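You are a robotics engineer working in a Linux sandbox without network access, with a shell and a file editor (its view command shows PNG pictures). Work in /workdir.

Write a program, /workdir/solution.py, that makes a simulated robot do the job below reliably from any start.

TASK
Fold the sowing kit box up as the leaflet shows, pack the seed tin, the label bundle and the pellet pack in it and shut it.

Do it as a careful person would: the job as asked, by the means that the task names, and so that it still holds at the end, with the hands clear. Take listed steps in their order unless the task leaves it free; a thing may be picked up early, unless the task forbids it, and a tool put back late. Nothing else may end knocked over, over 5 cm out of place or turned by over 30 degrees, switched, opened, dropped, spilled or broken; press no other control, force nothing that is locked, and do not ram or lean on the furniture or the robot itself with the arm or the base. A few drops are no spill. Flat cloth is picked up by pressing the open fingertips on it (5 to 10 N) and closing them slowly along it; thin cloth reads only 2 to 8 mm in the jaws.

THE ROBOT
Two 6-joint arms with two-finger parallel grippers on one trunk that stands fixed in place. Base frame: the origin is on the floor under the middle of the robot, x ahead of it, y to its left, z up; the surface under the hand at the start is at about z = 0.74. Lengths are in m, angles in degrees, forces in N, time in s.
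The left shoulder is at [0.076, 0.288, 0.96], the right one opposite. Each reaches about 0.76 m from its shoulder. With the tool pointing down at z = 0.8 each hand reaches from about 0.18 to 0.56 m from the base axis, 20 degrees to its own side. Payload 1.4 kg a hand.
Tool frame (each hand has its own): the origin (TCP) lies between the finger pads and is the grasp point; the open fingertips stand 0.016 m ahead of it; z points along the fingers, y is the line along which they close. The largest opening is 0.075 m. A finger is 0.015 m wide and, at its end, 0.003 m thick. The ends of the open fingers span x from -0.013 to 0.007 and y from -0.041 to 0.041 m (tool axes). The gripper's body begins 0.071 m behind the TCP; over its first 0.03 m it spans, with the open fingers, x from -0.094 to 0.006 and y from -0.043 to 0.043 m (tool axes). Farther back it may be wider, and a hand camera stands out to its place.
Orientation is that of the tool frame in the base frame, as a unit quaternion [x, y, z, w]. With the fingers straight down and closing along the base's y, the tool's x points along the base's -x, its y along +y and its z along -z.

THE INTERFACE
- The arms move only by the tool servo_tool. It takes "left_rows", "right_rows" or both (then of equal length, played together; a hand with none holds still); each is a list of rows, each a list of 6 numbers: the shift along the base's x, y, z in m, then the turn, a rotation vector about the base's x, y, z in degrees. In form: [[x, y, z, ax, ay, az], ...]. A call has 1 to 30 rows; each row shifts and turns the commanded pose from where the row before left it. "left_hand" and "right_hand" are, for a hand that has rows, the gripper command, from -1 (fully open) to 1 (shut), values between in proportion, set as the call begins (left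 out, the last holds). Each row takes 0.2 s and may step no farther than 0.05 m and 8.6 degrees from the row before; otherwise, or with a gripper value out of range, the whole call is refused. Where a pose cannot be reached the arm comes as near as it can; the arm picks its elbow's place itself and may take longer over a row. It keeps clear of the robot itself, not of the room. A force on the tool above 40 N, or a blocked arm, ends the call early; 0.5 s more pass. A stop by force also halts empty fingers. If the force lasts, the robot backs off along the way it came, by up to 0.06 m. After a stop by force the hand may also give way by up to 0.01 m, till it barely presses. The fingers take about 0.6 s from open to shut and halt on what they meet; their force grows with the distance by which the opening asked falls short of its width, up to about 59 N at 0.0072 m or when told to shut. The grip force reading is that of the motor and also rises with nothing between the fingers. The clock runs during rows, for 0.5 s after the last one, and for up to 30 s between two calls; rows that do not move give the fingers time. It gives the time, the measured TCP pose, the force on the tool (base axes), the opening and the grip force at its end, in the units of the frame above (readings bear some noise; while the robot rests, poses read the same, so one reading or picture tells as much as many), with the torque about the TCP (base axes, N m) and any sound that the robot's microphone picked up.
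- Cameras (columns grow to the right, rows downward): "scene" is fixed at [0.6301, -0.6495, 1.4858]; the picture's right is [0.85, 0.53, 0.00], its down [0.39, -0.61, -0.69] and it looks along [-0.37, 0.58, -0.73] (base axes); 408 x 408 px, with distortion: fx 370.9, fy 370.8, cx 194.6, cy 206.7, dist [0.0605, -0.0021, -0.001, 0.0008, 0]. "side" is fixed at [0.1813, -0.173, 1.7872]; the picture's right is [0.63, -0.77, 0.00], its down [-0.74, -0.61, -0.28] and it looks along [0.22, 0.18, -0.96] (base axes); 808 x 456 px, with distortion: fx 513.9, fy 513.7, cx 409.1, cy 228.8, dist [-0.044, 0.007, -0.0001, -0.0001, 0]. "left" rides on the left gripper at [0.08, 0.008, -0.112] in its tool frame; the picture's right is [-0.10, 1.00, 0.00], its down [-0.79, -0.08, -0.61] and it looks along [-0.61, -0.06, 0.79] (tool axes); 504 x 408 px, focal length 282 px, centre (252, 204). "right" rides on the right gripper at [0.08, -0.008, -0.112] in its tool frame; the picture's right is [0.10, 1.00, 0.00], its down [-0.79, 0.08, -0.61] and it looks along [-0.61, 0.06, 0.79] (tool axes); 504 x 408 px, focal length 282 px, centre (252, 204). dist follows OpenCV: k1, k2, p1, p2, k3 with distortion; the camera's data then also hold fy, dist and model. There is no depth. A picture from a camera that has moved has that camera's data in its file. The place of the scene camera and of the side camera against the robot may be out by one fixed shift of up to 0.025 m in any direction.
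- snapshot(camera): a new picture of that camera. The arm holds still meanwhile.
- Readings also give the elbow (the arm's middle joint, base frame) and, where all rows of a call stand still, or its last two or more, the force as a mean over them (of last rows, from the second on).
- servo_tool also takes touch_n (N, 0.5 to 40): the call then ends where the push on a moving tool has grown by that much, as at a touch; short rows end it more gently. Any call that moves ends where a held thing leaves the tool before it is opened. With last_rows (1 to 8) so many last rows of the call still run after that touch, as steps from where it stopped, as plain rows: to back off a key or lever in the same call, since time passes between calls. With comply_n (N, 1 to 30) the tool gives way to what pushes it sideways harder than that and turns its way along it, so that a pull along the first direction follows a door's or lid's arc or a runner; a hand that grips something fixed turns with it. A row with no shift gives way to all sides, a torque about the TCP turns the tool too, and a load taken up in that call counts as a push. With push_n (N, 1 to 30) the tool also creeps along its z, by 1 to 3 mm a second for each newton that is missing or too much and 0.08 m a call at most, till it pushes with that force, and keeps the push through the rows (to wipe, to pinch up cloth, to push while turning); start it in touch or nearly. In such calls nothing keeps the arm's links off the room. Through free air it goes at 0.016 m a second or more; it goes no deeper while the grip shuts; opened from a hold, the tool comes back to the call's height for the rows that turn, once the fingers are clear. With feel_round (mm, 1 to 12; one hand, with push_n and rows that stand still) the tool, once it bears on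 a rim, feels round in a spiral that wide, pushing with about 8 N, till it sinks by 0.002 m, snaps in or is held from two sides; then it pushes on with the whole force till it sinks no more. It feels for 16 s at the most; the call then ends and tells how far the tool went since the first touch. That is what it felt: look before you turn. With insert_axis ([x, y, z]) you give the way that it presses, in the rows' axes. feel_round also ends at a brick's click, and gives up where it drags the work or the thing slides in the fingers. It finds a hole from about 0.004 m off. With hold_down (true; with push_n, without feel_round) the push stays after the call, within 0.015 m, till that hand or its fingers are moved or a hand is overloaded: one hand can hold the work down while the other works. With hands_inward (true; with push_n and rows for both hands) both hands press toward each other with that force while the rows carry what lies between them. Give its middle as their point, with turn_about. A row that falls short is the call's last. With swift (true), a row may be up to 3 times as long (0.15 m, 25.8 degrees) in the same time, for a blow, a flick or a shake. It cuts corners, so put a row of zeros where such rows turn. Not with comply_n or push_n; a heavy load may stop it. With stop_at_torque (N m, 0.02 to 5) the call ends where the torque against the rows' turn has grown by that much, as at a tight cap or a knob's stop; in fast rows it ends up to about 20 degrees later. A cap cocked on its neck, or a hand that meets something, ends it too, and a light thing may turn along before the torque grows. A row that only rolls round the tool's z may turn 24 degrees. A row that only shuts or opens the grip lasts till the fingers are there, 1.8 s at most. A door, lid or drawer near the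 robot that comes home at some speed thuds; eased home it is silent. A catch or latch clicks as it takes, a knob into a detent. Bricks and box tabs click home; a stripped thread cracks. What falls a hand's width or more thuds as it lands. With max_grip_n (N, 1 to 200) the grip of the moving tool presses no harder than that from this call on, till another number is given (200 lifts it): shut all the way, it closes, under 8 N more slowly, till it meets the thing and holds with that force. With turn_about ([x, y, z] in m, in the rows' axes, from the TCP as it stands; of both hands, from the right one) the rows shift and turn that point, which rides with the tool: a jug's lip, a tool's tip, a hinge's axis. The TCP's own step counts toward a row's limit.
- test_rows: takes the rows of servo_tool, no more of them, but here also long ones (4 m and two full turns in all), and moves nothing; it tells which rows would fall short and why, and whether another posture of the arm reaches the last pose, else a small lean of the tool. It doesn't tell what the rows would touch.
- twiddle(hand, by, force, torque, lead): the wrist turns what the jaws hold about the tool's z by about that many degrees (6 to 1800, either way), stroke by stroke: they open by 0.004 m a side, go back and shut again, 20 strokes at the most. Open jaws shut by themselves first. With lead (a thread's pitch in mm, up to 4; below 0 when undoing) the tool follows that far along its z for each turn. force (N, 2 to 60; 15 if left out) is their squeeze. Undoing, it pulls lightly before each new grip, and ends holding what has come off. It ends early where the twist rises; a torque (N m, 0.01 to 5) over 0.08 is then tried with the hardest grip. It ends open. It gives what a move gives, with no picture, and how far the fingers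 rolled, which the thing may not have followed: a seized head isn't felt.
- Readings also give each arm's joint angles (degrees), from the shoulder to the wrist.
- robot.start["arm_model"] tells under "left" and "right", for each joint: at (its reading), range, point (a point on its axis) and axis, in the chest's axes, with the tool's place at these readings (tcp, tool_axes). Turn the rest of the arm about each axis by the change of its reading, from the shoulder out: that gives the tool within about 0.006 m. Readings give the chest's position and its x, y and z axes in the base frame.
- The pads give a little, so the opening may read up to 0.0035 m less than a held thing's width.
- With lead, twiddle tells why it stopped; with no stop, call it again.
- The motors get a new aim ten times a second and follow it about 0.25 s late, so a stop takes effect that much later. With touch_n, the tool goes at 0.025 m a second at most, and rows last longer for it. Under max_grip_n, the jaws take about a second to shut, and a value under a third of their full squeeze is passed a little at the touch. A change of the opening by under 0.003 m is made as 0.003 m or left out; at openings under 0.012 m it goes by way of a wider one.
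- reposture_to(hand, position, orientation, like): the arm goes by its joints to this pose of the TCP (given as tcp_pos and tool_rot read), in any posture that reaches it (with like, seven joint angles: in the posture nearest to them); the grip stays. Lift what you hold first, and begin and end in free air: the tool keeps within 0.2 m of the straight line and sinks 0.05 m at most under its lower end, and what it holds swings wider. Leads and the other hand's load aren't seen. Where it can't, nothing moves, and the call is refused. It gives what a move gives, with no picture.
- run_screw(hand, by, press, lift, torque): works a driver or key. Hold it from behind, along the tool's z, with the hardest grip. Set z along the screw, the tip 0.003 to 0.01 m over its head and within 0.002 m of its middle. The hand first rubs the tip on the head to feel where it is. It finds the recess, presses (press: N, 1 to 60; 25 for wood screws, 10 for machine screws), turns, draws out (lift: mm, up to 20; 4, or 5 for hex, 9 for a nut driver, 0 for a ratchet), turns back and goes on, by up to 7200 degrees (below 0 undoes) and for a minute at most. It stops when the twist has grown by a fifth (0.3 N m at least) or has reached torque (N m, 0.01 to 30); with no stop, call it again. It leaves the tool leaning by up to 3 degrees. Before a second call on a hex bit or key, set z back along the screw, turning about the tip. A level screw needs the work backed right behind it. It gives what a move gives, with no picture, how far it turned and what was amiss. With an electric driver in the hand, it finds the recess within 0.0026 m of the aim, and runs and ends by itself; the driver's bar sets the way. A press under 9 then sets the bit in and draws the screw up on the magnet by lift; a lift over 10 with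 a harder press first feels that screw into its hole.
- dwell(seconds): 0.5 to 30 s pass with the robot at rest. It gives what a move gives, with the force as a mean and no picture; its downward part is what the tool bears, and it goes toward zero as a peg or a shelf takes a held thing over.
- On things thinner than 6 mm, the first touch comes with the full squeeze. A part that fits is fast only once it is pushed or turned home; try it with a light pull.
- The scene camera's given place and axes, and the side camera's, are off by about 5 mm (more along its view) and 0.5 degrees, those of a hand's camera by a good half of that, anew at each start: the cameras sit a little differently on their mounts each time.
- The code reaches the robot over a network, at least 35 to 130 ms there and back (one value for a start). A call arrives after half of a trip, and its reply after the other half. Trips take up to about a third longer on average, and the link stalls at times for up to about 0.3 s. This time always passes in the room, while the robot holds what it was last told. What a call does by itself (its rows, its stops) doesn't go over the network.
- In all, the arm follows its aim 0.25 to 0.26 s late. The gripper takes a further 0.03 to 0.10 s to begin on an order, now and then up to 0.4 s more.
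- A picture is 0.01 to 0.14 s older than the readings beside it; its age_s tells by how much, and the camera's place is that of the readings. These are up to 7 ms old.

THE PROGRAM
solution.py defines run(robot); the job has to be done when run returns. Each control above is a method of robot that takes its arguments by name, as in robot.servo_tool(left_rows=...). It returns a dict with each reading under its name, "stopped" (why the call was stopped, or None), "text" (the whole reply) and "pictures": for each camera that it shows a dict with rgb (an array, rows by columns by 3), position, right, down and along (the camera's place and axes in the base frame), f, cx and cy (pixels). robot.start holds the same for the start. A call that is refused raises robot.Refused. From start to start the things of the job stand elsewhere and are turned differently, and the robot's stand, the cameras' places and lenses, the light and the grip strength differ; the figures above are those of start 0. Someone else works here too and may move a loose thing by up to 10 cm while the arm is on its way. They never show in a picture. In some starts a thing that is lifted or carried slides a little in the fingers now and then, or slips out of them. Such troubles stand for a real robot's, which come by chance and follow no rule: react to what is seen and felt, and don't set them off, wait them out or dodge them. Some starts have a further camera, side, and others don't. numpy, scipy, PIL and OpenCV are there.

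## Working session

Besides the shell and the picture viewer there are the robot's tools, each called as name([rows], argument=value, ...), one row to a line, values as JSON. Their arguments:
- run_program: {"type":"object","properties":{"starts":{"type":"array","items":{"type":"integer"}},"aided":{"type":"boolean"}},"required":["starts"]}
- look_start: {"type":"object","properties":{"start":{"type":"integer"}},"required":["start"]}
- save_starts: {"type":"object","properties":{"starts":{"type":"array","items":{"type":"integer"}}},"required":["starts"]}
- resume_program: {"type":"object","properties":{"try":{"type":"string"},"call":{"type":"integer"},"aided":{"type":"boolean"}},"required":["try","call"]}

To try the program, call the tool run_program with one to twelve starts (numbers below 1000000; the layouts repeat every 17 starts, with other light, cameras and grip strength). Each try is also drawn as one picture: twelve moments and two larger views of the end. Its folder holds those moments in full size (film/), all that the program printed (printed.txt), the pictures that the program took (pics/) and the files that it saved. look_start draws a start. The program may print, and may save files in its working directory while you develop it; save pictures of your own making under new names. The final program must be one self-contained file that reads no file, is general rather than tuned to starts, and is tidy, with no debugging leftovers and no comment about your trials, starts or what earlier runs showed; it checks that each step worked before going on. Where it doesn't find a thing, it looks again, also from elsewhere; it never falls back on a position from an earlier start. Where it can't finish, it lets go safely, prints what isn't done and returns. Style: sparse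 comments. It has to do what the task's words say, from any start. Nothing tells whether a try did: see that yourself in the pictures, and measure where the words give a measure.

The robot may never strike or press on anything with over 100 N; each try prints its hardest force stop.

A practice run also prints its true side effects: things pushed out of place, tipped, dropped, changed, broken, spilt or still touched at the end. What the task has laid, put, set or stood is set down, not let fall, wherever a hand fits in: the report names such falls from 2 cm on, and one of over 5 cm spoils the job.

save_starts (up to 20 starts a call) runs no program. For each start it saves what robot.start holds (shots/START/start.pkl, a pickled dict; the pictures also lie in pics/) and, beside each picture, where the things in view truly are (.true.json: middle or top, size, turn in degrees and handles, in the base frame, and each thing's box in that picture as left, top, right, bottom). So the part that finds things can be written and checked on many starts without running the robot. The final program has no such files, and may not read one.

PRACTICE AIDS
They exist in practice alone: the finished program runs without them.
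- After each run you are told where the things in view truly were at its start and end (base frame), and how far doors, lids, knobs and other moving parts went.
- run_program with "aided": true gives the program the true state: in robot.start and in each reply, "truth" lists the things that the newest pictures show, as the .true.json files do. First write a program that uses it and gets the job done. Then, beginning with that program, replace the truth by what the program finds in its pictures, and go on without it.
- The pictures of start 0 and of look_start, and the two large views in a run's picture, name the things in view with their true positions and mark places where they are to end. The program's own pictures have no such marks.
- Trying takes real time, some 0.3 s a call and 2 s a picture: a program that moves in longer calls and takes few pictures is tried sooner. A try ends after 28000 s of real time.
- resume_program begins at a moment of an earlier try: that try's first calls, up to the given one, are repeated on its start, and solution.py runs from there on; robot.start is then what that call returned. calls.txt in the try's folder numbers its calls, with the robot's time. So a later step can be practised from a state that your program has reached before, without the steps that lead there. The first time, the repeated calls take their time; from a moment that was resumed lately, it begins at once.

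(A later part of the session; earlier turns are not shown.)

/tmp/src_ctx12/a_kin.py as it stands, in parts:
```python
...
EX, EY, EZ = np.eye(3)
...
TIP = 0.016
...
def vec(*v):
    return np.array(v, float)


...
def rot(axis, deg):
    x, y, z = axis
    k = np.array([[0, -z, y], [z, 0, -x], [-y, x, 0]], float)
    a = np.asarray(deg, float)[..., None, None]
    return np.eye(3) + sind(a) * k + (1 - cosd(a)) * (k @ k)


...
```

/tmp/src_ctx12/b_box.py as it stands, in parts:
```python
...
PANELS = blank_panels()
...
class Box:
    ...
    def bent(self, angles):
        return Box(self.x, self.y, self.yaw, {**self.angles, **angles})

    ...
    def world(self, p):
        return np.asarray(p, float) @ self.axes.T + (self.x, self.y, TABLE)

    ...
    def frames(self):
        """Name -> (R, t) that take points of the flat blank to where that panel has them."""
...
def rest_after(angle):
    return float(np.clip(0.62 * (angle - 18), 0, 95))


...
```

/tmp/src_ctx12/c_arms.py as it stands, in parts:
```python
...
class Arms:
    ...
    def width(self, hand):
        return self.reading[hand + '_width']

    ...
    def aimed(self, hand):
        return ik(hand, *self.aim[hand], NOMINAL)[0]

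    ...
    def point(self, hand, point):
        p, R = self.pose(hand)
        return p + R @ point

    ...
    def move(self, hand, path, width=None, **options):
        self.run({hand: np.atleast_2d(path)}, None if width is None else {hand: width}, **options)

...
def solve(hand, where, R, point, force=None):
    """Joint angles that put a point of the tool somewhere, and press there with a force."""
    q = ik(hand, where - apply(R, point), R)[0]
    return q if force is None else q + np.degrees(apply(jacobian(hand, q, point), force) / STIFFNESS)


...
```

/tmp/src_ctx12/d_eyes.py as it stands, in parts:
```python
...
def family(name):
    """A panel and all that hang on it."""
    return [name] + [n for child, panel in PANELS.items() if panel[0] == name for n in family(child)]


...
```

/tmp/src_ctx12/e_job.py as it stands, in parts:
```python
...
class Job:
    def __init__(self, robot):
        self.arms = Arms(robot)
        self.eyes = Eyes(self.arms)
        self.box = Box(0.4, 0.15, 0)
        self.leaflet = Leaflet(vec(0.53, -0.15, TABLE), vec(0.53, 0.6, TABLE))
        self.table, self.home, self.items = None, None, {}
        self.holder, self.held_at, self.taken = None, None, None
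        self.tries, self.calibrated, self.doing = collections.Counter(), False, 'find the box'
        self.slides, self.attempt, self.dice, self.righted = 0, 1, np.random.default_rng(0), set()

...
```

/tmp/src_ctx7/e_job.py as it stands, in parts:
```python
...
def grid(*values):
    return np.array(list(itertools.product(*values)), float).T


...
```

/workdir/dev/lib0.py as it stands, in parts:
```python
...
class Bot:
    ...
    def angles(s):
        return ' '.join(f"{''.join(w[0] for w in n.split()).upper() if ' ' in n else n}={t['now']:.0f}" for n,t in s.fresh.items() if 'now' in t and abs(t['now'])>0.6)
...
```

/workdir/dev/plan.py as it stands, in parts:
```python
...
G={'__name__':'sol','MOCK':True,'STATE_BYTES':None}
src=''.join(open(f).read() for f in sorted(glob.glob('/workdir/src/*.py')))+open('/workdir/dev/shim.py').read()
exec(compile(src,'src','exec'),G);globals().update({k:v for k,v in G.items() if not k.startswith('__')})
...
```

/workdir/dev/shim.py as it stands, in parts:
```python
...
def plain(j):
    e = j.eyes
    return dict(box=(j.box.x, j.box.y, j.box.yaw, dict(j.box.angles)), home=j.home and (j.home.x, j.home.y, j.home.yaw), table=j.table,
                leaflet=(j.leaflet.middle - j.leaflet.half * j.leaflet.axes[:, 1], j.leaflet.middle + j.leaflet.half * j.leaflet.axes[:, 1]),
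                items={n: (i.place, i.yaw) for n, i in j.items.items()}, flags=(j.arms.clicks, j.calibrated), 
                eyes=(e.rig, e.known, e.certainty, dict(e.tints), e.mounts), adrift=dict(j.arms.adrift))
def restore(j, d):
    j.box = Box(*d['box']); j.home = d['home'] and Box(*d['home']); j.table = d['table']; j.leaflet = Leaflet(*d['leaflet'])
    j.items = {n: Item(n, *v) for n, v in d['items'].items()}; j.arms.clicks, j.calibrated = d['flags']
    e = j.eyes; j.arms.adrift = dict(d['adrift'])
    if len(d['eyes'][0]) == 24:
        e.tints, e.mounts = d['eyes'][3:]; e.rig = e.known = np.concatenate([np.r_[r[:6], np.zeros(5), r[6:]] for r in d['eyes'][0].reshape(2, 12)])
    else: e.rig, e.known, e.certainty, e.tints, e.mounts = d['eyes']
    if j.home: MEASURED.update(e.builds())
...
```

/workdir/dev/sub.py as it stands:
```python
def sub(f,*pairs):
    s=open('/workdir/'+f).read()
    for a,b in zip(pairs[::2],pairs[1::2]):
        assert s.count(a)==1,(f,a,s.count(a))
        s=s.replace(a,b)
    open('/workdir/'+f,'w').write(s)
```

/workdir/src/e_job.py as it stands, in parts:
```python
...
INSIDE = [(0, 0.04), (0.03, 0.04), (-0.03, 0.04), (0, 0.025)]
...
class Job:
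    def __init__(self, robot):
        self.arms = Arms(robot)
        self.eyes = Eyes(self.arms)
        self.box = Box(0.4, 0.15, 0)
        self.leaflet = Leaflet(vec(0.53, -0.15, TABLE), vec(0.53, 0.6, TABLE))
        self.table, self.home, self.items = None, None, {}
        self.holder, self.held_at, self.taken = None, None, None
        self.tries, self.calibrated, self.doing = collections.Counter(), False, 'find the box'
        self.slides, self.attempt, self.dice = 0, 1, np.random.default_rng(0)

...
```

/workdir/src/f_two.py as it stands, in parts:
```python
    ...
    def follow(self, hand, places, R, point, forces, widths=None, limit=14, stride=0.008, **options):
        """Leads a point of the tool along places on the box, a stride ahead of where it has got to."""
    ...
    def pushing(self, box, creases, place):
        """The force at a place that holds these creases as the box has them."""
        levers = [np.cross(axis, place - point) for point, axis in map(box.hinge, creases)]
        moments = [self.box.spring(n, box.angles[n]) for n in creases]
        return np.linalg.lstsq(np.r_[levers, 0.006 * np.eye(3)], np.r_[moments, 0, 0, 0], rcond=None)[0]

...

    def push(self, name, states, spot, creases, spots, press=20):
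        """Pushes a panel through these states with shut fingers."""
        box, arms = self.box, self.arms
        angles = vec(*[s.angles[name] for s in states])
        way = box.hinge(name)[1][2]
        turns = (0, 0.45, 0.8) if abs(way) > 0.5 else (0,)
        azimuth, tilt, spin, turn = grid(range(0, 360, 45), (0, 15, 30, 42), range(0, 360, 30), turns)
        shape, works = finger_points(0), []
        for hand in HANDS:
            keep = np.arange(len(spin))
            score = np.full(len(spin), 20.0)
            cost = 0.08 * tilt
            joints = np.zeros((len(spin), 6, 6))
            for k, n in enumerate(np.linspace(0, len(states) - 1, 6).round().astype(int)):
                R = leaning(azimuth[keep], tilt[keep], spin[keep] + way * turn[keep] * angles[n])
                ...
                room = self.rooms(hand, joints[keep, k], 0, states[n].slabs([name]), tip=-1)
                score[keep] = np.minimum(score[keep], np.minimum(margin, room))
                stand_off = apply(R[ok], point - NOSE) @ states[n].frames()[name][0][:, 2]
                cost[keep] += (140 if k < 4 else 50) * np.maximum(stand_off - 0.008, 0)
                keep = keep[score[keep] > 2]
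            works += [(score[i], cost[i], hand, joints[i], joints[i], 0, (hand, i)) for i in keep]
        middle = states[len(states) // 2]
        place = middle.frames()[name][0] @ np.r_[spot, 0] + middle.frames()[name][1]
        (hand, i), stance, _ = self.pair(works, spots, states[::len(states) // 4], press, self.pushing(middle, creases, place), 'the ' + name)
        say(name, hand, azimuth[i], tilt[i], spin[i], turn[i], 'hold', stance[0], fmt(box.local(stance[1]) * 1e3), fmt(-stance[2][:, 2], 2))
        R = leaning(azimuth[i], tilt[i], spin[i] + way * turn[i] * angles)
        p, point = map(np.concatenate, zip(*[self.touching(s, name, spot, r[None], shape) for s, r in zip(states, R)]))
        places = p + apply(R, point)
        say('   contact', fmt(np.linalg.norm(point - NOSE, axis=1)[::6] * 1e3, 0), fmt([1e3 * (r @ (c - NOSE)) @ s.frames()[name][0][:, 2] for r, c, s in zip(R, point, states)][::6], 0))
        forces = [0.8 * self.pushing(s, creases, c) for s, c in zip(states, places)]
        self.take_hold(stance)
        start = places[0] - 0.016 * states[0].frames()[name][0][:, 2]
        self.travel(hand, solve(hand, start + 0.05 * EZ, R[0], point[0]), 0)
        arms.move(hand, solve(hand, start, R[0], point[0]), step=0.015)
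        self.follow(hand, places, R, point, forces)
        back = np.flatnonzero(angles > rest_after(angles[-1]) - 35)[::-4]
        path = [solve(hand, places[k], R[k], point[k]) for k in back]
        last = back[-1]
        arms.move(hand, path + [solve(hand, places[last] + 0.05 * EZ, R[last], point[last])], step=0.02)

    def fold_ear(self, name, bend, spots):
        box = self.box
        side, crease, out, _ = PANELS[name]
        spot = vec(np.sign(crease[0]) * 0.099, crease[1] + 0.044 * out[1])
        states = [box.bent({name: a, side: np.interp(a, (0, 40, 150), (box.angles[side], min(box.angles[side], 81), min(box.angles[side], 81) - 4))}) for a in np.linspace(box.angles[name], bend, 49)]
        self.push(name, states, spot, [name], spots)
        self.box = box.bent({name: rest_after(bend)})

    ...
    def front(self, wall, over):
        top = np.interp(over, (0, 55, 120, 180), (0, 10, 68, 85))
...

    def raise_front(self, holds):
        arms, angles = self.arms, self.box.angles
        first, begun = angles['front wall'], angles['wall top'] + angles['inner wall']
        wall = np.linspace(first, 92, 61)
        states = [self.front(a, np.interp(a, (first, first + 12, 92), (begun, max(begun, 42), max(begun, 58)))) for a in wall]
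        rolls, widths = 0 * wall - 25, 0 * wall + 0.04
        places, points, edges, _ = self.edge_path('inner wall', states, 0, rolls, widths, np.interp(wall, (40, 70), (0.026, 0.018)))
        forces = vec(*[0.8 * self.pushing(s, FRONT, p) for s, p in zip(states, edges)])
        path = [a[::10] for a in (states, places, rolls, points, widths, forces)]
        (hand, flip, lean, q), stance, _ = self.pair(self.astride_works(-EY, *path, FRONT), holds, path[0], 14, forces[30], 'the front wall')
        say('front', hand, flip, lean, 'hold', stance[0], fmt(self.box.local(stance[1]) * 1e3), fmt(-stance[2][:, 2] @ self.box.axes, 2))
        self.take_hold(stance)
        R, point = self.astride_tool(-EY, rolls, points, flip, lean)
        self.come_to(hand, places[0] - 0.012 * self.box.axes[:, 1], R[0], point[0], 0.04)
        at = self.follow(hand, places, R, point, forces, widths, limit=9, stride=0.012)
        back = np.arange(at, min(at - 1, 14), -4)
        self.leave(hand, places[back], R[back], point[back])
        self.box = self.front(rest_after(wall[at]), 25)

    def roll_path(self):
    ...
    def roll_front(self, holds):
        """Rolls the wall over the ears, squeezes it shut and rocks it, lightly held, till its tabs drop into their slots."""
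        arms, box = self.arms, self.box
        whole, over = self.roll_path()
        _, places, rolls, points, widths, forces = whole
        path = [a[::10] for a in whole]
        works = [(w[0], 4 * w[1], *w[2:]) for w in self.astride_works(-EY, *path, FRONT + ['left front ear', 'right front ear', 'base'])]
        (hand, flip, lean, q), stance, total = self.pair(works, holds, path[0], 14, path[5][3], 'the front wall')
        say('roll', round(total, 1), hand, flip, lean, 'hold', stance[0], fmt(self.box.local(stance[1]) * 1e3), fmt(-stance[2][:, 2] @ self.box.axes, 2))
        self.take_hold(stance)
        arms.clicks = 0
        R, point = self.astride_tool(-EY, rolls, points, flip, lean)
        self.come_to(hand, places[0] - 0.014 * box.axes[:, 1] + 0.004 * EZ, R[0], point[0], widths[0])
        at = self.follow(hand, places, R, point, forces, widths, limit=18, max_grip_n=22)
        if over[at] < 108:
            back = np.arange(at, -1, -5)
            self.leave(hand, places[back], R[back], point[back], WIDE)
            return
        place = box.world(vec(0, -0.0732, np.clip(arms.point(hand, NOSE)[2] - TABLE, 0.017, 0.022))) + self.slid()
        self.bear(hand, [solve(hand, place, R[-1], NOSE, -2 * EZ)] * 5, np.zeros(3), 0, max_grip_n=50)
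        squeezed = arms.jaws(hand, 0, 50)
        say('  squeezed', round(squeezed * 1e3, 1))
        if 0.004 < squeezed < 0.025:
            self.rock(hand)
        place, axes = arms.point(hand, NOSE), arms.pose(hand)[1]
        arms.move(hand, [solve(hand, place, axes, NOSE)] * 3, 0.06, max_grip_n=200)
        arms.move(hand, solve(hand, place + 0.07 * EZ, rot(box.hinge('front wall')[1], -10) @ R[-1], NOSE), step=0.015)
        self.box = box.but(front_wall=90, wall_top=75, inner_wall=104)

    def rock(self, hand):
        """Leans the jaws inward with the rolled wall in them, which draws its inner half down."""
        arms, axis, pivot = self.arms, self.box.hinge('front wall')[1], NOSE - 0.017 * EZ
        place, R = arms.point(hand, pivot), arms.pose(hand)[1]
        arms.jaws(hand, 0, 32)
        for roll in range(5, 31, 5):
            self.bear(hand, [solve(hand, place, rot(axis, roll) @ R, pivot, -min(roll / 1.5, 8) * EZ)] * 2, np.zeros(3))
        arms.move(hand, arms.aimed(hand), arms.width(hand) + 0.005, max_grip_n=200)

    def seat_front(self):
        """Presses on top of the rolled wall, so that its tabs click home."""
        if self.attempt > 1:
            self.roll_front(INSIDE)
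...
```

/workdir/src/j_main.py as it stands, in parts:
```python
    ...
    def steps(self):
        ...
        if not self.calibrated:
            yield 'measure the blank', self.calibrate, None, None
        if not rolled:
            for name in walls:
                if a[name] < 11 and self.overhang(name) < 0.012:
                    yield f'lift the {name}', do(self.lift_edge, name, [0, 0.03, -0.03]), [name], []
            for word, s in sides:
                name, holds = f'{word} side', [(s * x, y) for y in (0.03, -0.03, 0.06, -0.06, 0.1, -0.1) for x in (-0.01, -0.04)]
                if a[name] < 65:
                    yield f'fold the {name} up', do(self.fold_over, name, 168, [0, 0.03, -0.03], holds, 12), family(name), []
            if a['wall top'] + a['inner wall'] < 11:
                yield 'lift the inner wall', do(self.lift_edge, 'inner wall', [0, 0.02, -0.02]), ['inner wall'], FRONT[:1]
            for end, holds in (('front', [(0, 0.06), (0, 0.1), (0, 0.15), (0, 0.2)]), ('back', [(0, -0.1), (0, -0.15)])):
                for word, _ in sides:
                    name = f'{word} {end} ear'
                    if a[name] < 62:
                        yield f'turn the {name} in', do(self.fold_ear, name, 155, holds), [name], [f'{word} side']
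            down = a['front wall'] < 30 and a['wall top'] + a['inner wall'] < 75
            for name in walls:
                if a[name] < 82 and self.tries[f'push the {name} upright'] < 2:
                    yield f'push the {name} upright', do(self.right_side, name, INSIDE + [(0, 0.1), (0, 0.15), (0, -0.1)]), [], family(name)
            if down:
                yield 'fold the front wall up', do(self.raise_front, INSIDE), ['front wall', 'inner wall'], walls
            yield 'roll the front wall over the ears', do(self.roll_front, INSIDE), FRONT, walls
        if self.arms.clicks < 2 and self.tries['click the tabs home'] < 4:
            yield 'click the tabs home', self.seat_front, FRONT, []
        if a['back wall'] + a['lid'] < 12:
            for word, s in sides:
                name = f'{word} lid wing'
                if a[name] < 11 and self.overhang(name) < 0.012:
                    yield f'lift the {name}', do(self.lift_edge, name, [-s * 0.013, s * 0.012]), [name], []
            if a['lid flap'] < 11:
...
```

```bash
cd /workdir && python - <<'E'
import sys; sys.path.insert(0,'dev')
from sub import sub
sub('src/f_two.py',
"    def push(self, name, states, spot, creases, spots, press=20):","    def push(self, name, states, spot, spots, press=20, limit=14, tilts=(0, 15, 30, 42)):",
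"grid(range(0, 360, 45), (0, 15, 30, 42), range(0, 360, 30), turns)","grid(range(0, 360, 45), tilts, range(0, 360, 30), turns)",
"self.pushing(middle, creases, place)","self.pushing(middle, [name], place)",
"forces = [0.8 * self.pushing(s, creases, c) for","forces = [0.8 * self.pushing(s, [name], c) for",
"        self.follow(hand, places, R, point, forces)\n        back","        self.follow(hand, places, R, point, forces, limit=limit)\n        back",
"""        last = back[-1]
        arms.move(hand, path + [solve(hand, places[last] + 0.05 * EZ, R[last], point[last])], step=0.02)
""","""        last = back[-1]
        away = places[last] - 0.008 * states[last].frames()[name][0][:, 2]
        arms.move(hand, path + [solve(hand, away + h * EZ, R[last], point[last]) for h in (0, 0.05)], step=0.02)
""",
"        self.push(name, states, spot, [name], spots)\n","        self.push(name, states, spot, spots)\n",
"""        box = self.box
        states = [box.bent({name: a}) for a in np.linspace(box.angles[name], 92, 13)]
        self.push(name, states, vec(np.sign(PANELS[name][1][0]) * 0.118, 0), [name], spots)
""","""        \"\"\"Pushes a side in till its ears stand on the base.\"\"\"
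        box = self.box
        states = [box.bent({name: a}) for a in np.linspace(min(box.angles[name], 85), 104, 13)]
        self.push(name, states, vec(np.sign(PANELS[name][1][0]) * 0.118, 0), spots, 14, 3, (0, 15, 30))
        self.righted.add(name)
        self.box = box.bent({name: 90})
""",
"""        path = [a[::10] for a in whole]
        works = [(w[0], 4""","""        rocked = self.front(90, 180), box.world(vec(0, -0.078, 0.022)), 24, TIP * EZ, 0.02, -6 * EZ
        path = [np.array([*a[::10], last]) for a, last in zip(whole, rocked)]
        works = [(w[0], 4""",
"        arms.clicks = 0\n","        arms.clicks, self.righted = 0, set()\n",
"""* 2, np.zeros(3))
        arms.move(hand, arms.aimed(hand), arms.width(hand) + 0.005, max_grip_n=200)
""","""* 2, np.zeros(3))
            if arms.clicks > 1:
                break
        arms.move(hand, solve(hand, place, rot(axis, roll) @ R, pivot, -2 * EZ))
        arms.move(hand, arms.aimed(hand), arms.width(hand) + 0.005, max_grip_n=200)
""")
sub('src/e_job.py',"self.slides, self.attempt, self.dice = 0, 1, np.random.default_rng(0)","self.slides, self.attempt, self.dice, self.righted = 0, 1, np.random.default_rng(0), set()")
sub('src/j_main.py',"""            down = a['front wall'] < 30 and a['wall top'] + a['inner wall'] < 75
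            for name in walls:
                if a[name] < 82 and self.tries[f'push the {name} upright'] < 2:
                    yield f'push the {name} upright', do(self.right_side, name, INSIDE + [(0, 0.1), (0, 0.15), (0, -0.1)]), [], family(name)
            if down:
                yield 'fold the front wall up', do(self.raise_front, INSIDE), ['front wall', 'inner wall'], walls
""","""            down = a['front wall'] < 30 and a['wall top'] + a['inner wall'] < 75
            for name in walls:
                if name not in self.righted and (a[name] < 78 or not down):
                    yield f'push the {name} upright', do(self.right_side, name, INSIDE + [(0, 0.1), (0, 0.15)]), [], family(name)
            if down:
                yield 'fold the front wall up', do(self.raise_front, INSIDE), ['front wall', 'inner wall'], walls
""",
"""                if a[name] < 65:
                    yield f'fold the {name} up'""","""                if a[name] < (40 if max(a[f'{word} front ear'], a[f'{word} back ear']) > 30 else 86 if self.tries[f'fold the {name} up'] < 3 else 65):
                    yield f'fold the {name} up'""")
sub('src/f_two.py',"        self.box = self.front(rest_after(wall[at]), 25)\n","        self.box, self.righted = self.front(rest_after(wall[at]), 25), set()\n")
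sub('dev/shim.py',"flags=(j.arms.clicks, j.calibrated), ","flags=(j.arms.clicks, j.calibrated), righted=set(j.righted),","j.arms.clicks, j.calibrated = d['flags']","j.arms.clicks, j.calibrated = d['flags']; j.righted = set(d.get('righted', ()))")
E
cat src/d_eyes.py; ./mk 'OPT.update(until="lift the .*wing|fold the .*wing", limit=2)' 0 068_start0:379 063_start0:457 063_start4:587 065_start0:524 071_start4:618 070_start0:581 | tail -3
```

```text
FINGERTIPS = vec((0.0062, -0.0391, 0.0145), (0.0062, 0.0391, 0.0145))
ZEROS, SHIFT, TILT, CAMERA_SHIFT, CAMERA_TURN = slice(0, 6), slice(6, 9), slice(9, 11), slice(11, 14), slice(14, 17)
RIG_SPREAD = vec(0.7, 0.5, 0.5, 2.5, 2, 2.5, 15, 15, 15, 0.3, 0.3, 2.5, 2.5, 2.5, 0.3, 0.3, 0.3)
RIG_SIZE = 2 * len(RIG_SPREAD)
PLAY = vec(0.16, 0.12, 0.08, 0.17, 0.22, 0.25)


def sample(image, uv):
    at = (uv.reshape(len(uv), -1, 2) - 0.5).astype('f4')
    return cv2.remap(image, at, None, cv2.INTER_LINEAR).reshape(uv.shape[:-1] + image.shape[2:])


def outline_points(step=0.006):
    """For each panel: points along its edges with their outward directions, and points all over it."""
    marks = {}
    for name, (_, _, _, outline) in PANELS.items():
        rows = []
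        for a, b in zip(outline, np.roll(outline, -1, 0)):
            out = unit(vec(b[1] - a[1], a[0] - b[0]))
            out *= np.sign(out @ (a - outline.mean(0)))
            n = int(np.linalg.norm(b - a) / step)
            rows += [(*(a + (b - a) * (k + 0.5) / n), 0, *out, 0) for k in range(n)]
        rows = np.array(rows)
        tabs = (rows[:, 1] < -0.177) & (np.abs(np.abs(rows[:, 0]) - 0.046) < 0.02)
        inner = grid(*[np.linspace(lo, hi, 2 * int((hi - lo) / 0.013) + 3)[1::2] for lo, hi in zip(outline.min(0), outline.max(0))]).T
        hull = ConvexHull(outline).equations
        inner = inner[(inner @ hull[:, :2].T + hull[:, 2] < -0.002).all(1)]
        marks[name] = rows[~tabs, :3], rows[~tabs, 3:], np.c_[inner, np.full(len(inner), CARD / 2)], hull
    return marks


MARKS = outline_points()


def family(name):
    """A panel and all that hang on it."""
    return [name] + [n for child, panel in PANELS.items() if panel[0] == name for n in family(child)]


def blocked(box, eye, points, names=PANELS, ahead=0.0):
    """Whether these panels cross each line of sight more than so far ahead of its point."""
    rays = points - eye
    limit = 1 - ahead / np.linalg.norm(rays, axis=1)
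    hit = np.zeros(len(points), bool)
    for name in names:
        R, t = box.frames()[name]
        origin, local, hull = (eye - t) @ R, rays @ R, MARKS[name][3]
        along = (CARD / 2 - origin[2]) / (local[:, 2] + 1e-12)
        crossing = origin[:2] + along[:, None] * local[:, :2]
        hit |= (along < limit) & (along > 0) & ((crossing @ hull[:, :2].T + hull[:, 2]).max(1) < 0)
    return hit


def masked(image, uv):
    """The sum of an image over the convex hull of these pixels."""
    low = np.maximum(np.floor(uv.min(0)), 0).astype(int)
    window = image[low[1]:max(int(uv[:, 1].max()) + 1, 0), low[0]:max(int(uv[:, 0].max()) + 1, 0)]
    if not window.size:
        return 0.0
    fine = 4 if window.size < 3000 else 1
    mask = np.zeros((fine * window.shape[0], fine * window.shape[1]), 'u1')
    cv2.fillConvexPoly(mask, cv2.convexHull((((uv - low) * fine - 0.5) * 8).astype('i4')), 255, shift=3)
    return float((cv2.resize(mask, window.shape[::-1], interpolation=cv2.INTER_AREA) * window).sum()) / 255


class View:
    """A picture from a hand's camera. Colours are judged against the tint that the table has in that camera."""

    def __init__(self, hand, picture, mount, width, tint=None):
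        self.hand, self.f, self.centre = hand, picture['f'], vec(picture['cx'], picture['cy'])
        tool = camera_axes(picture) @ mount[1].T
        self.joints = ik(hand, picture['position'] - tool @ mount[0], tool, NOMINAL)[0]
        self.play = np.zeros(6)
        self.rgb = np.asarray(picture['rgb'], 'f4') + 3
        self.place, self.axes = mount
        self.free = np.ones(self.rgb.shape[:2], 'f4')
        shape = hand_points(hand, round(width, 3))
        shape = shape[(shape[:, 0] < 0.009) & (shape[:, 2] > -0.09)]
        fingers = [shape[(shape[:, 1] * s >= 0) & (shape[:, 2] > -0.06)] for s in (-1, 1)]
        for part in fingers + [shape[shape[:, 2] < -0.06] * (1, 1.1, 1)]:
            cv2.fillConvexPoly(self.free, cv2.convexHull(self.project(part).astype('i4')), 0)
        self.free = cv2.erode(self.free, np.ones((13, 13)))
        free = self.free > 0
        red, green, blue = cv2.split(cv2.GaussianBlur(self.rgb, (0, 0), 0.7))
        hue = np.log(np.dstack([red / blue, green * green / (red * blue)]))
        if tint is None:
            lit = hue[free & (green > 85) & (blue < 245)]
            tint = np.median(lit[lit[:, 0] < np.percentile(lit[:, 0], 3) + 0.18], axis=0)
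        self.tint, (self.warm, leaf) = tint, cv2.split(hue - tint)
        self.table = free & (self.warm < 0.14) & (leaf < 0.25) & (green > 45) & (blue < 245)
        self.brown = free & (self.warm > np.where(red > 250, 0.28, 0.42)) & (leaf > -0.2) & (leaf < 0.3)
        self.white = free & ~self.table & ~self.brown & (np.abs(leaf) < 0.2) & (blue > 130)
        self.glare = free & ~self.table & (green > 238)
        self.keys = {'seed tin': free & (leaf > 0.3) & (self.warm < 0.35) & (green > 25),
                     'label bundle': free & (leaf < -0.2) & (self.warm > 0.8),
                     'pellet pack': free & (leaf > np.where(self.glare, 0.19, 0.3)) & (self.warm > 0.45)}
        self.card = self.brown.astype('f4') - self.table
        self.sides = self.card - self.white
        self.gradient = np.dstack(np.gradient(cv2.GaussianBlur(np.log(green), (0, 0), 0.6))[::-1])

    def project(self, points):
        p = (points - self.place) @ self.axes
        return p[..., :2] / np.maximum(p[..., 2:], 0.01) * self.f + self.centre

    def rays(self, uv):
        return np.c_[(uv - self.centre) / self.f, np.ones(len(uv))] @ self.axes.T

    def ground(self, uv, z):
        rays = self.rays(uv)
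        return self.place + rays * (z - self.place[2]) / np.minimum(rays[:, 2:], -0.01)

    def slope(self, points, normals):
        """How the picture of each point moves along a normal as the point moves."""
        depth = (points - self.place) @ self.axes[:, 2]
        along = ((self.project(points) - self.centre) * normals).sum(1)
        return np.c_[self.f * normals, -along] @ self.axes.T / depth[:, None]

    def edges(self, box, names):
        """The visible edge points of these panels: places, pixels, normals, panels, and which have no card beyond."""
        parts = []
        for name in names:
            (R, t), (points, out, _, _) = box.frames()[name], MARKS[name]
            points, along = points @ R.T + t, np.c_[-out[:, 1], out[:, 0], out[:, 2]] @ R.T
            parts.append((points, along, out @ R.T, np.tile(R[:, 2], (len(out), 1)), np.full(len(out), name, object)))
        points, along, out, up, owner = map(np.concatenate, zip(*parts))
        normals = unit((self.project(points + 0.001 * along) - self.project(points))[:, ::-1] * (1, -1) + 1e-9)
        slope = self.slope(points, normals)
        sign = np.sign((slope * out).sum(1, keepdims=True))
        normals, slope = normals * sign, slope * sign
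        points = points + CARD * up * ((slope * up).sum(1, keepdims=True) > 0)
        uv = self.project(points)
        seen = (sample(self.free, uv) > 0.9) & ~blocked(box, self.place, points, ahead=0.008)
        beyond = points + 3.5 * slope / (slope * slope).sum(1, keepdims=True)
        return points[seen], uv[seen], normals[seen], owner[seen], ~blocked(box, self.place, beyond[seen], ahead=-1)

    def rims(self, box, names, reach):
        """Where card meets table near these panels' outline: places, how they move the picture, misses in pixels, panels."""
        points, uv, normals, owner, outer = self.edges(box, names)
        if not outer.any():
            return np.zeros((0, 3)), np.zeros((0, 3)), np.zeros(0), owner[:0]
        points, uv, normals, owner = points[outer], uv[outer], normals[outer], owner[outer]
        steps = np.arange(-reach - 2.5, reach + 2.6, 0.5)
        line = uv[:, None] + steps[:, None] * normals[:, None]
        card, warm = sample(self.sides, line), sample(self.warm, line)
        drop = warm[:, 3:-7] - warm[:, 7:-3]
        strength = np.where((card[:, :-10] > 0.5) & (card[:, 10:] < -0.5), drop * (1 - 0.4 * (steps[5:-5] / reach) ** 2), 0)
        i, k = np.arange(len(uv)), np.clip(strength.argmax(1), 1, strength.shape[1] - 2)
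        a, b, c = drop[i, k - 1], drop[i, k], drop[i, k + 1]
        miss = steps[k + 5] - 0.35 + 0.5 * np.clip(0.5 * (a - c) / np.minimum(a - 2 * b + c, -1e-6), -1, 1)
        found = strength[i, k] > 0.1
        return points[found], self.slope(points[found], normals[found]), miss[found], owner[found]

    def cover(self, box):
        mask = np.zeros(self.free.shape, 'u1')
        for name in PANELS:
            cv2.fillConvexPoly(mask, cv2.convexHull((self.project(box.corners(name)) * 8 - 4).astype('i4')), 1, shift=3)
        return mask > 0

    def agreement(self, box, names):
        """How well the box covers the card that is seen, and these panels' inner edges lie on edges of the picture."""
        score = float(self.card[self.cover(box)].sum())
        points, uv, normals, _, outer = self.edges(box, names)
        if not outer.all():
            contrast = np.abs((sample(self.gradient, uv[~outer]) * normals[~outer]).sum(1))
            score += 25 * (np.minimum(contrast / 0.06, 1) - 0.3).sum()
        return score

    def evidence(self, name, box):
        """Pictures of what speaks for and against a thing, each with the share of its length that it bears on."""
        key = self.keys[name]
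        if name == 'label bundle':
            return [(0.95, (key | self.brown & ~self.cover(box)).astype('f4') - self.table), (0.22, 4 * key - 2 * self.free)]
        pale = self.white if name == 'seed tin' else 0.5 * self.glare
        return [(1.0, np.maximum(key, pale).astype('f4') - self.table - (self.brown & ~self.glare))]


def camera_axes(picture):
    return Rot.from_matrix(np.c_[picture['right'], picture['down'], picture['along']]).as_matrix()


def turning(axis, point):
    """The twist of a turn by one degree."""
    return np.radians(np.r_[axis, np.cross(point, axis)])


class Eyes:
    """The hand cameras. The rig holds, for each arm, the errors of its build and of its camera's mount (degrees and mm)."""

    def __init__(self, arms):
        self.arms, self.mounts, self.tints = arms, {}, {}
        self.rig, self.certainty = np.zeros(RIG_SIZE), np.diag(np.tile(RIG_SPREAD, 2) ** -2.0)
        sag = self.certainty @ np.tile(-0.7 * (np.arange(len(RIG_SPREAD)) == TILT.start + 1), 2)
        for hand in HANDS:
            (p, R), picture = arms.read(hand), arms.reading['pictures'][hand]
            self.mounts[hand] = (picture['position'] - p) @ R, R.T @ camera_axes(picture)
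            # Whatever an arm's errors, its readings are about right straight ahead of its shoulder.
            ahead = shoulder(hand) + (0.29, 0, -0.08)
            twists = self.pose(hand, ik(hand, ahead, DOWN)[0])[2]
            twists[CAMERA_SHIFT.start:] = 0
            J = (np.cross(twists[:, :3], ahead) + twists[:, 3:]) / 0.002
            self.certainty[self.part(hand), self.part(hand)] += J @ J.T
        self.rig = self.known = np.linalg.solve(self.certainty, sag)

    @staticmethod
    def part(hand):
        return slice(0, RIG_SIZE // 2) if hand == 'left' else slice(RIG_SIZE // 2, RIG_SIZE)

    def builds(self):
        errors = zip(HANDS, self.rig.reshape(2, -1))
        return {h: (NOMINAL[h][0] + e[SHIFT] / 1000, rot(EX, e[TILT][0]) @ rot(EY, e[TILT][1]), e[ZEROS]) for h, e in errors}

    def take(self, hand):
        picture = self.arms.call('snapshot', camera=hand)['pictures'][hand]
        view = View(hand, picture, self.mounts[hand], self.arms.width(hand), self.tints.get(hand))
        self.tints[hand] = view.tint
        self.place(view)
        return view

    def pose(self, hand, q):
        """A camera's true place and axes, and the twists by which the rig's errors move it."""
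        error, (place, axes) = self.rig[self.part(hand)], self.mounts[hand]
        p, R, points, joints = chain(hand, q, self.builds())
        place = p + R @ (place + error[CAMERA_SHIFT] / 1000)
        twists = [*map(turning, joints, points), *np.eye(6)[3:] / 1000, turning(EX, points[0]), turning(EY, points[0]),
                  *np.c_[0 * R, R.T / 1000], *[turning(a, place) for a in R.T]]
        return place, R @ Rot.from_rotvec(error[CAMERA_TURN], degrees=True).as_matrix() @ axes, np.array(twists)

    def place(self, view):
        view.place, view.axes, twists = self.pose(view.hand, view.joints + view.play)
        return twists

    def sight_fingers(self, views):
        """Corrects a camera's mount by where it shows the open fingertips."""
        view, part = views[0], self.part(views[0].hand)
        place, axes = view.place, view.axes = self.mounts[view.hand]
        light = np.max([v.rgb.max(2) for v in views], axis=0)
        for tip, (u, v) in zip(FINGERTIPS, view.project(FINGERTIPS).astype(int)):
            window = cv2.resize(light[v - 22:v + 22, u - 22:u + 22], None, fx=4, fy=4)
            dark, bright = np.percentile(window[-30:], 15), np.median(window[:20])
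            labels = cv2.connectedComponents((window < (dark + bright) / 2).astype('u1'))[1]
            rows, columns = np.nonzero(labels == np.bincount(labels[-1], labels[-1] > 0).argmax())
            if bright > 1.4 * dark and rows.min() > 0:
                top = rows < rows.min() + 12
                seen = vec(u - 22, v - 22) + (vec(columns[top].mean(), rows[top].mean()) + 0.5) / 4
                slope, J = view.slope(np.tile(tip, (2, 1)), np.eye(2)), np.zeros((2, RIG_SIZE))
                J[:, part.start + CAMERA_SHIFT.start:part.stop] = -np.c_[slope / 1000, np.radians(np.cross(tip - place, slope))]
                miss = seen - view.project(tip) - J @ self.rig
                if miss @ np.linalg.solve(np.eye(2) + J @ np.linalg.solve(self.certainty, J.T), miss) < 16:
                    self.certainty += J.T @ J
                    self.rig = self.known = self.rig + np.linalg.solve(self.certainty, J.T @ miss)
        self.place(view)

    def locate(self, views, box, reach, turn, step=0.012):
        """The pose near a guess at which the box best covers the card that is seen, and how well it does."""
        spots = grid(np.arange(-0.16, 0.17, 0.02), np.arange(-0.21, 0.35, 0.02), [0]).T
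        inner = np.vstack([MARKS[n][2][::2] @ R.T + t for n, (R, t) in box.frames().items()])
        spots = box.world(spots[cdist(spots[:, :2], box.local(inner)[:, :2]).min(1) < 0.035])
        points = np.vstack([inner, spots])
        labels = [np.r_[np.ones(len(inner)), -1.0 * ~blocked(box, v.place, spots, ahead=-1)] for v in views]
        shifts = grid(*[np.arange(-r, r + step / 2, step) for r in np.broadcast_to(reach, 2)], [0]).T
        best = -np.inf, box
        for yaw in box.yaw + np.arange(-turn, turn + 1, 500 * step):
            moved = Box(box.x, box.y, yaw).world(box.local(points)) + shifts[:, None]
            scores = sum(sample(v.card, v.project(moved)) @ label for v, label in zip(views, labels))
            x, y, _ = shifts[np.argmax(scores)]
            best = max(best, (scores.max(), Box(box.x + x, box.y + y, wrap(yaw), box.angles)), key=lambda b: b[0])
        return best[1], best[0] / len(points)

    def fit(self, views, box, reaches, creases=(), names=PANELS, calibrate=False):
        """Fits the box's pose, these creases (name -> spread), the joints' play and maybe the rig to the card's outline."""
        creases, start = dict(creases), box
        rig = slice(3 + len(creases), 3 + len(creases) + RIG_SIZE)
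        spread = np.r_[0.05, 0.05, 15, list(creases.values()), np.ones(RIG_SIZE), np.tile(PLAY, len(views))]
        prior = np.diag(spread ** -2.0)
        prior[rig, rig] = self.certainty * (1 if calibrate else 1e6)
        x = np.r_[np.zeros(rig.start), (self.rig - self.known) * calibrate, np.ravel([v.play for v in views])]
        for reach in reaches:
            rows, misses = [], []
            for i, view in enumerate(views):
                twists = self.place(view)
                points, slope, miss, owner = view.rims(box, names, reach)
                moments, J = np.c_[np.cross(points, slope), slope], np.zeros((len(miss), len(x)))
                J[:, :3] = np.c_[slope[:, :2], moments @ turning(EZ, vec(box.x, box.y, 0))]
                for k, name in enumerate(creases):
                    J[:, 3 + k] = moments @ turning(*box.hinge(name)[::-1]) * np.isin(owner, family(name))
                J[:, rig][:, self.part(view.hand)] = -moments @ twists.T
                J[:, rig.stop + 6 * i:][:, ZEROS] = -moments @ twists[ZEROS].T
                rows.append(J)
                misses.append(miss)
            J, miss, step = np.vstack(rows), np.concatenate(misses), np.zeros(len(x))
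            for scale in np.geomspace(reach, max(reach / 6, 0.6), 5):
                weight = 1 / (1 + ((miss - J @ step) / scale) ** 2) / max(scale, 0.8) ** 2
                certainty = J.T @ (J * weight[:, None]) + prior
                step = np.linalg.solve(certainty, J.T @ (weight * miss) - prior @ x)
            x += step
            box = Box(start.x + x[0], start.y + x[1], start.yaw + x[2], start.angles)
            box = box.bent({n: start.angles[n] + a for n, a in zip(creases, x[3:])})
            self.rig = self.known + x[rig] if calibrate else self.rig
            for view, play in zip(views, x[rig.stop:].reshape(-1, 6)):
                view.play = play.copy()
                self.place(view)
        return box, np.linalg.inv(certainty)[rig, rig]

    def calibrate(self, views, box):
        """Finds the arms' errors from views of the flat blank, taking them in one by one."""
        for n in range(1, len(views) + 1):
            box, _ = self.fit(views[:n], box, (32, 20, 12, 6), calibrate=True)
        box, spread = self.fit(views, box, (4, 3, 2), calibrate=True)
        self.known, self.certainty = self.rig, np.linalg.inv(spread)
        MEASURED.update(self.builds())
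        return box

    def scan(self, views, box, name, angles):
        states = [box.bent({name: a}) for a in angles]
        return max(states, key=lambda s: sum(v.agreement(s, family(name)) for v in views))

    def track(self, views, box, changed, loose):
        """The box as these views show it. The changed creases may have any angle; the loose ones a few degrees more or less."""
        steady = [n for n in PANELS if not any(n in family(c) for c in changed)]
        box = self.fit(views, box, (24, 12, 6, 3), names=steady)[0]
        for name in changed * 2:
            box = self.scan(views, box, name, np.arange(-36 if 'ear' in name else 0, 125, 4))
        for name in (changed + loose) * 2:
            box = self.scan(views, box, name, box.angles[name] + vec(0, -1, 1, -2, 2, -4, 4, -6, 6))
        return self.fit(views, box, (3, 2), dict.fromkeys(changed + loose, 1.5))[0]

    def spot(self, views, name, box, allowed):
        """Finds a thing by its colour and fits its outline, or returns None."""
        evidence, seeds, best = [v.evidence(name, box) for v in views], [], (0.45, None)
        for view in views:
            _, _, stats, centres = cv2.connectedComponentsWithStats(cv2.dilate(view.keys[name].astype('u1'), np.ones((3, 3))))
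            for place in view.ground(centres[1:][stats[1:, 4] > 40] + 0.5, TABLE + 0.014):
                if allowed(place) and all(np.linalg.norm(place - s) > 0.02 for s in seeds):
                    seeds.append(place)
        for x, y, _ in seeds:
            z = TABLE + CARD * (slab_gap(vec((x, y, TABLE)), box.slabs()) < 0.002)

            def fits(pose):
                item = Item(name, (*pose[:2], z), pose[2])
                return [sum(masked(image, v.project(item.points(share))) for share, image in e) for v, e in zip(views, evidence)]

            pose = max((vec(x, y, a) for a in range(0, 180, 15)), key=lambda p: sum(fits(p)))
            moves = np.r_[[[0, 0, 0]], np.eye(3), -np.eye(3)] * (1, 1, 1000)
            for step in np.repeat((0.008, 0.004, 0.002, 0.001, 0.0005), 3):
                pose = max(pose + step * moves, key=lambda p: sum(fits(p)))
            item = Item(name, (*pose[:2], z), pose[2])
            areas = [cv2.contourArea(cv2.convexHull(v.project(item.points()).astype('f4'))) for v in views]
            best = max(best, ((np.array(fits(pose)) / (np.array(areas) + 50)).max(), item), key=lambda b: b[0])
        return best[1]


def plan_view(views, step=0.004):
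    """The table's plane in cells, and for each view which of them look like table, card or paper, and which it sees."""
    x, y = np.meshgrid(np.arange(0.1, 0.95, step), np.arange(-0.7, 0.7, step), indexing='ij')
    cells = np.dstack([x, y, 0 * x + TABLE])
    return cells, [np.moveaxis(sample(np.dstack([v.table, v.brown, v.white, v.free]).astype('f4'), v.project(cells)) > 0.5, 2, 0) for v in views]


def find_table(views, box):
    """Half-planes that bound the part of the table top that was seen."""
    cells, layers = plan_view(views)
    votes = sum(2.0 * table - seen for table, _, _, seen in layers)
    top = cv2.morphologyEx((votes > 0).astype('u1'), cv2.MORPH_OPEN, np.ones((5, 5)))
    top |= slab_gap(cells[..., None, :], box.slabs()) < 0.012
    _, labels, stats, _ = cv2.connectedComponentsWithStats(top)
    inside = (labels == 1 + np.argmax(stats[1:, 4])) & (votes > 0)
    return ConvexHull(cells[inside][:, :2]).equations


def find_leaflet(views):
    """The leaflet's foot is the nearest long line along which the table gives way to white paper."""
    cells, layers = plan_view(views)
    foot = np.any([table[:-5] & table[1:-4] & ~table[2:-3] & white[4:-1] & white[5:] for table, _, white, _ in layers], axis=0)
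    points, lines = cells[2:-3][foot], []
    for angle in np.arange(-40, 40.5, 1):
        across, along = (points @ rot(EZ, angle))[:, :2].T
        for offset in np.arange(0.35, 0.9, 0.003):
            on = np.unique(np.round(along[np.abs(across - offset) < 0.005] / 0.004)) * 0.004
            run = max(np.split(on, np.flatnonzero(np.diff(on) > 0.05) + 1), key=len)
            if len(run) > 30:
                ends = vec((offset, run[0], TABLE), (offset, max(run[-1], run[0] + LEAFLET_WIDTH), TABLE)) @ rot(EZ, angle).T
                lines.append((len(run), ends))
    if lines:
        nearest = min(ends[:, 0].mean() for _, ends in lines)
        return Leaflet(*max((line for line in lines if line[1][:, 0].mean() < nearest + 0.06), key=lambda line: line[0])[1])
dry ok, calls 144
```

resume_program(try="063_start4", call=587, aided=true)

```text
start 4: the program ran to its end; ended at 1226 s after 82 calls; force stops 0; side effects: none; picture: runs/076_start4/film.png
truly, at the start (base frame, m): sowing kit box middle [0.396, 0.126, 0.741], turned -4.0 degrees; seed tin middle [0.64, -0.06, 0.75], turned 154.0 degrees; sowing kit box inside top [0.396, 0.128, 0.743], turned -4.0 degrees; label bundle middle [0.54, -0.19, 0.749], turned 154.0 degrees; pellet pack middle [0.535, -0.094, 0.75], turned -54.0 degrees; sowing kit box left side middle [0.29, 0.133, 0.741], turned to -0.0 degrees (shut 90.0, open 0.0); sowing kit box inner wall middle [0.385, -0.029, 0.741], turned to 0.0 degrees (shut 90.0, open 0.0); sowing kit box left back ear middle [0.297, 0.233, 0.741], turned to 0.0 degrees (shut 90.0, open 0.0); sowing kit box wall top middle [0.387, -0.002, 0.741], turned to -0.0 degrees (shut 90.0, open 0.0); sowing kit box left front ear middle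 [0.283, 0.031, 0.741], turned to -0.0 degrees (shut 90.0, open 0.0); sowing kit box back wall middle [0.402, 0.227, 0.741], turned to -0.0 degrees (shut 90.0, open 0.0); sowing kit box front wall middle [0.389, 0.025, 0.741], turned to -0.0 degrees (shut 90.0, open 0.0); sowing kit box left lid wing middle [0.314, 0.331, 0.741], turned to 0.0 degrees (shut 90.0, open 0.0); sowing kit box right front ear middle [0.494, 0.017, 0.741], turned to -0.0 degrees (shut 90.0, open 0.0); sowing kit box lid middle [0.409, 0.322, 0.741], turned to 0.0 degrees (shut 90.0, open 0.0); sowing kit box right side middle [0.501, 0.119, 0.741], turned to -0.0 degrees (shut 90.0, open 0.0)
truly, at the end (base frame, m): sowing kit box middle [0.444, -0.043, 0.741], turned 4.0 degrees; seed tin middle [0.64, -0.06, 0.75], turned 154.0 degrees; sowing kit box inside top [0.444, -0.041, 0.743], turned 4.0 degrees; label bundle middle [0.498, -0.28, 0.749], turned -180.0 degrees; pellet pack middle [0.377, -0.316, 0.75], turned -90.0 degrees; sowing kit box wall top middle [0.449, -0.116, 0.79], turned to 79.4 degrees (shut 90.0, open 0.0); sowing kit box left back ear middle [0.384, 0.036, 0.765], turned to 70.7 degrees (shut 90.0, open 0.0); sowing kit box left front ear middle [0.397, -0.119, 0.765], turned to 89.6 degrees (shut 90.0, open 0.0); sowing kit box front wall middle [0.449, -0.119, 0.766], turned to 89.5 degrees (shut 90.0, open 0.0); sowing kit box inner wall middle [0.449, -0.112, 0.767], turned to 99.6 degrees (shut 90.0, open 0.0); sowing kit box right back ear middle [0.495, 0.039, 0.766], turned to 78.1 degrees (shut 90.0, open 0.0); sowing kit box back wall middle [0.438, 0.058, 0.742], turned to 0.1 degrees (shut 90.0, open 0.0); sowing kit box left side middle [0.363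, -0.048, 0.766], turned to 90.5 degrees (shut 90.0, open 0.0); sowing kit box left lid wing middle [0.337, 0.151, 0.742], turned to 0.2 degrees (shut 90.0, open 0.0); sowing kit box right front ear middle [0.501, -0.113, 0.766], turned to 89.6 degrees (shut 90.0, open 0.0); sowing kit box lid middle [0.432, 0.153, 0.742], turned to -0.1 degrees (shut 90.0, open 0.0)
truly, parts that move: sowing kit box left side turns from 90 (shut) to 0 (open) degrees: -0 at the start, -0 to 91 on the way, 90.5 at the end; sowing kit box inner wall turns from 90 (shut) to 0 (open) degrees: 0 at the start, 0 to 107.2 on the way, 99.6 at the end; sowing kit box left back ear turns from 90 (shut) to 0 (open) degrees: 0 at the start, 0 to 70.8 on the way, 70.7 at the end; sowing kit box wall top turns from 90 (shut) to 0 (open) degrees: -0 at the start, -0 to 97.3 on the way, 79.4 at the end; sowing kit box left front ear turns from 90 (shut) to 0 (open) degrees: -0 at the start, -0 to 100.6 on the way, 89.6 at the end; sowing kit box back wall turns from 90 (shut) to 0 (open) degrees: -0 at the start, -0.1 to 1.5 on the way, 0.1 at the end; sowing kit box front wall turns from 90 (shut) to 0 (open) degrees: -0 at the start, -0 to 91 on the way, 89.5 at the end; sowing kit box left lid wing turns from 90 (shut) to 0 (open) degrees: 0 at the start, 0 to 0.2 on the way, 0.2 at the end
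```

```bash
cd /workdir; ./rl 076 | grep -v '^#[0-9]* L' | head -120
```

```text
== runs/076_start4/out.txt
STEP push the left side upright 1
left side right 180.0 15.0 150.0 0.0 hold left [0.0 150.0 3.0] [-0.00 -0.00 1.00]
   contact [11 7 6] [6 6 5]
#588 R[-101 -328 230] w0 f[-1 0 -1]
#593 R[-66 -92 113] w0 f[-0 1 0] 
#594 R[-108 -5 79] w0 f[0 0 0] 
#595 R[-107 -4 30] w0 f[-0 0 -1] 
#596 R[-90 -3 32] w0 f[1 0 -0] 
#597 R[-90 -4 31] w0 f[0 0 -0] 
#598 R[-101 -7 76] w0 f[1 -0 2] LS=91 LFE=88
#602 R[-125 -117 229] w0 f[1 0 0] 
LOOK #603 t1126 cpu0.4 box 445 -44 3.9 err 1.4 -0.1 0.2 FW=45 IW=21 LS=91(-5) LFE=88 LBE=71 RS=85 RFE=82 RBE=78 t pack[2 -8]-1
STEP push the right side upright 1
right side right 225.0 15.0 300.0 0.0 hold left [-0.0 150.0 3.0] [0.00 0.26 0.97]
   contact [24 21 20] [17 12 9]
#604 R[-102 -329 231] w0 f[0 1 0] 
#609 R[119 -0 79] w0 f[-2 -0 0] 
#610 R[120 -1 30] w0 f[1 0 -0] 
#611 R[102 -2 25] w0 f[-3 -1 -1] RS=86 RFE=83
#612 R[102 -2 24] w0 f[1 0 -0] 
#613 R[110 -2 73] w0 f[-4 -1 1] RS=85 RFE=82 box 444 -44 3.2
#617 R[-17 -120 229] w0 f[0 0 0] 
LOOK #618 t1156 cpu0.4 box 445 -44 3.4 err 1.0 -0.3 0.2 FW=45 IW=21 LS=91 LFE=88 LBE=71 RS=85 RFE=82 RBE=78
STEP roll the front wall over the ears 1
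roll 0.3 right -1 0 hold left [0.0 40.0 3.0] [-0.44 0.50 0.74]
#619 R[-99 -330 230] w0 f[-1 -0 1]  box 444 -44 3.3
#624 R[-0 -169 102] w56 f[2 0 1] 
#625 R[1 -169 42] w56 f[0 0 -0] 
#626 R[-1 -167 43] w56 f[1 0 0] 
#627 R[-1 -166 44] w56 f[0 -0 1] 
#628 R[1 -153 39] w56 f[-1 1 1] 
#629 R[0 -144 45] w56 f[-2 -0 -0] FW=52 RS=84 RFE=83
#630 R[1 -139 50] w56 f[0 2 2] FW=55 RFE=84
#631 R[1 -131 56] w56 f[-3 1 2] FW=62 RFE=85
#632 R[1 -123 58] w55 f[1 1 0] FW=68 LFE=89 RS=83 RFE=86
#633 R[1 -116 60] w55 f[-2 1 1] FW=74 WT=2 RFE=87
#634 R[1 -109 60] w55 f[-0 1 -0] FW=80 IW=22 RFE=88
#635 R[2 -99 57] w55 f[-0 2 0] FW=88 WT=3 IW=23 LFE=90 RFE=89
#636 R[1 -94 56] w55 f[2 2 -2] FW=90 WT=5 IW=26 RFE=90
#637 R[1 -89 54] w55 f[1 4 -4] FW=91 WT=11 IW=35 RFE=91 box 444 -44 3.1
#638 R[1 -87 51] w55 f[3 6 -6] WT=14 IW=42 LFE=91
#639 R[1 -84 48] w55 f[1 5 -6] WT=24 IW=44 LFE=93 RFE=92
#640 R[1 -73 44] w51 f[2 4 -4] WT=48 IW=41 LS=90 LFE=101 RFE=96
#641 R[2 -56 39] w43 f[-0 2 -4] WT=59 IW=43 LFE=94 RS=85
#642 R[1 -58 36] w36 f[1 1 -4] FW=90 WT=66 IW=48 LFE=90 RS=86 RFE=95
#643 R[1 -59 33] w33 f[1 2 -6] WT=76 RS=88 RFE=94
#644 R[2 -61 24] w34 f[0 -0 -2] FW=88 WT=95 IW=43 RS=90 RFE=90 box 444 -44 3.3 stopped in row 1 (right hand): the held thing left 
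#645 R[3 -61 24] w32 f[1 -0 -3] IW=44 box 444 -43 3.2 stopped in row 2 (right hand): the held thing left the tool; the commanded p
#646 R[2 -60 24] w32 f[-2 -0 -2] WT=96 IW=43
#647 R[2 -62 22] w28 f[2 2 -2] WT=97 IW=49
#648 R[3 -63 22] w28 f[-1 1 -4] 
#649 R[3 -65 21] w28 f[0 1 -4] IW=50
#650 R[2 -64 21] w28 f[3 1 -4] FW=89
#651 R[3 -64 21] w28 f[-0 0 -4] 
#652 R[2 -63 20] w28 f[4 1 -5]  box 444 -43 3.3
#653 R[2 -65 17] w28 f[1 1 -4] IW=52 box 444 -43 3.2
#654 R[2 -72 19] w9 f[-5 -2 -3] FW=90 WT=73 IW=107 RS=88
#655 R[2 -72 19] w8 f[-3 -3 -2] 
#656 R[2 -72 19] w8 f[-3 -1 -3] 
  squeezed 8.5
#657 R[2 -72 18] w9 f[-2 0 -3] 
#658 R[2 -72 18] w9 f[-1 -1 -3] 
#659 R[2 -72 18] w9 f[3 2 -2] WT=76 IW=104 RS=89
#660 R[0 -72 19] w10 f[2 3 -5] WT=80 IW=101 BW=1 box 445 -43 3.7 tilt1 heard: click, click
#661 R[1 -71 22] w10 f[-3 2 -3] BW=2
#662 R[1 -74 18] w15 f[-0 -0 -0] WT=79 IW=100 BW=0 box 444 -42 3.7
#663 R[0 -74 18] w59 f[0 1 0] 
#664 R[0 -73 86] w59 f[-0 0 0] 
#668 R[-68 -117 237] w0 f[-1 -1 -0] 
LOOK #669 t1226 cpu1.1 box 445 -42 3.7 err 1.2 1.1 -0.0 FW=90 WT=79(-5) IW=100 LS=90 LFE=90(-2) LBE=71 RS=89(+2) RFE=90(-7) RBE=78
STOPPED
```

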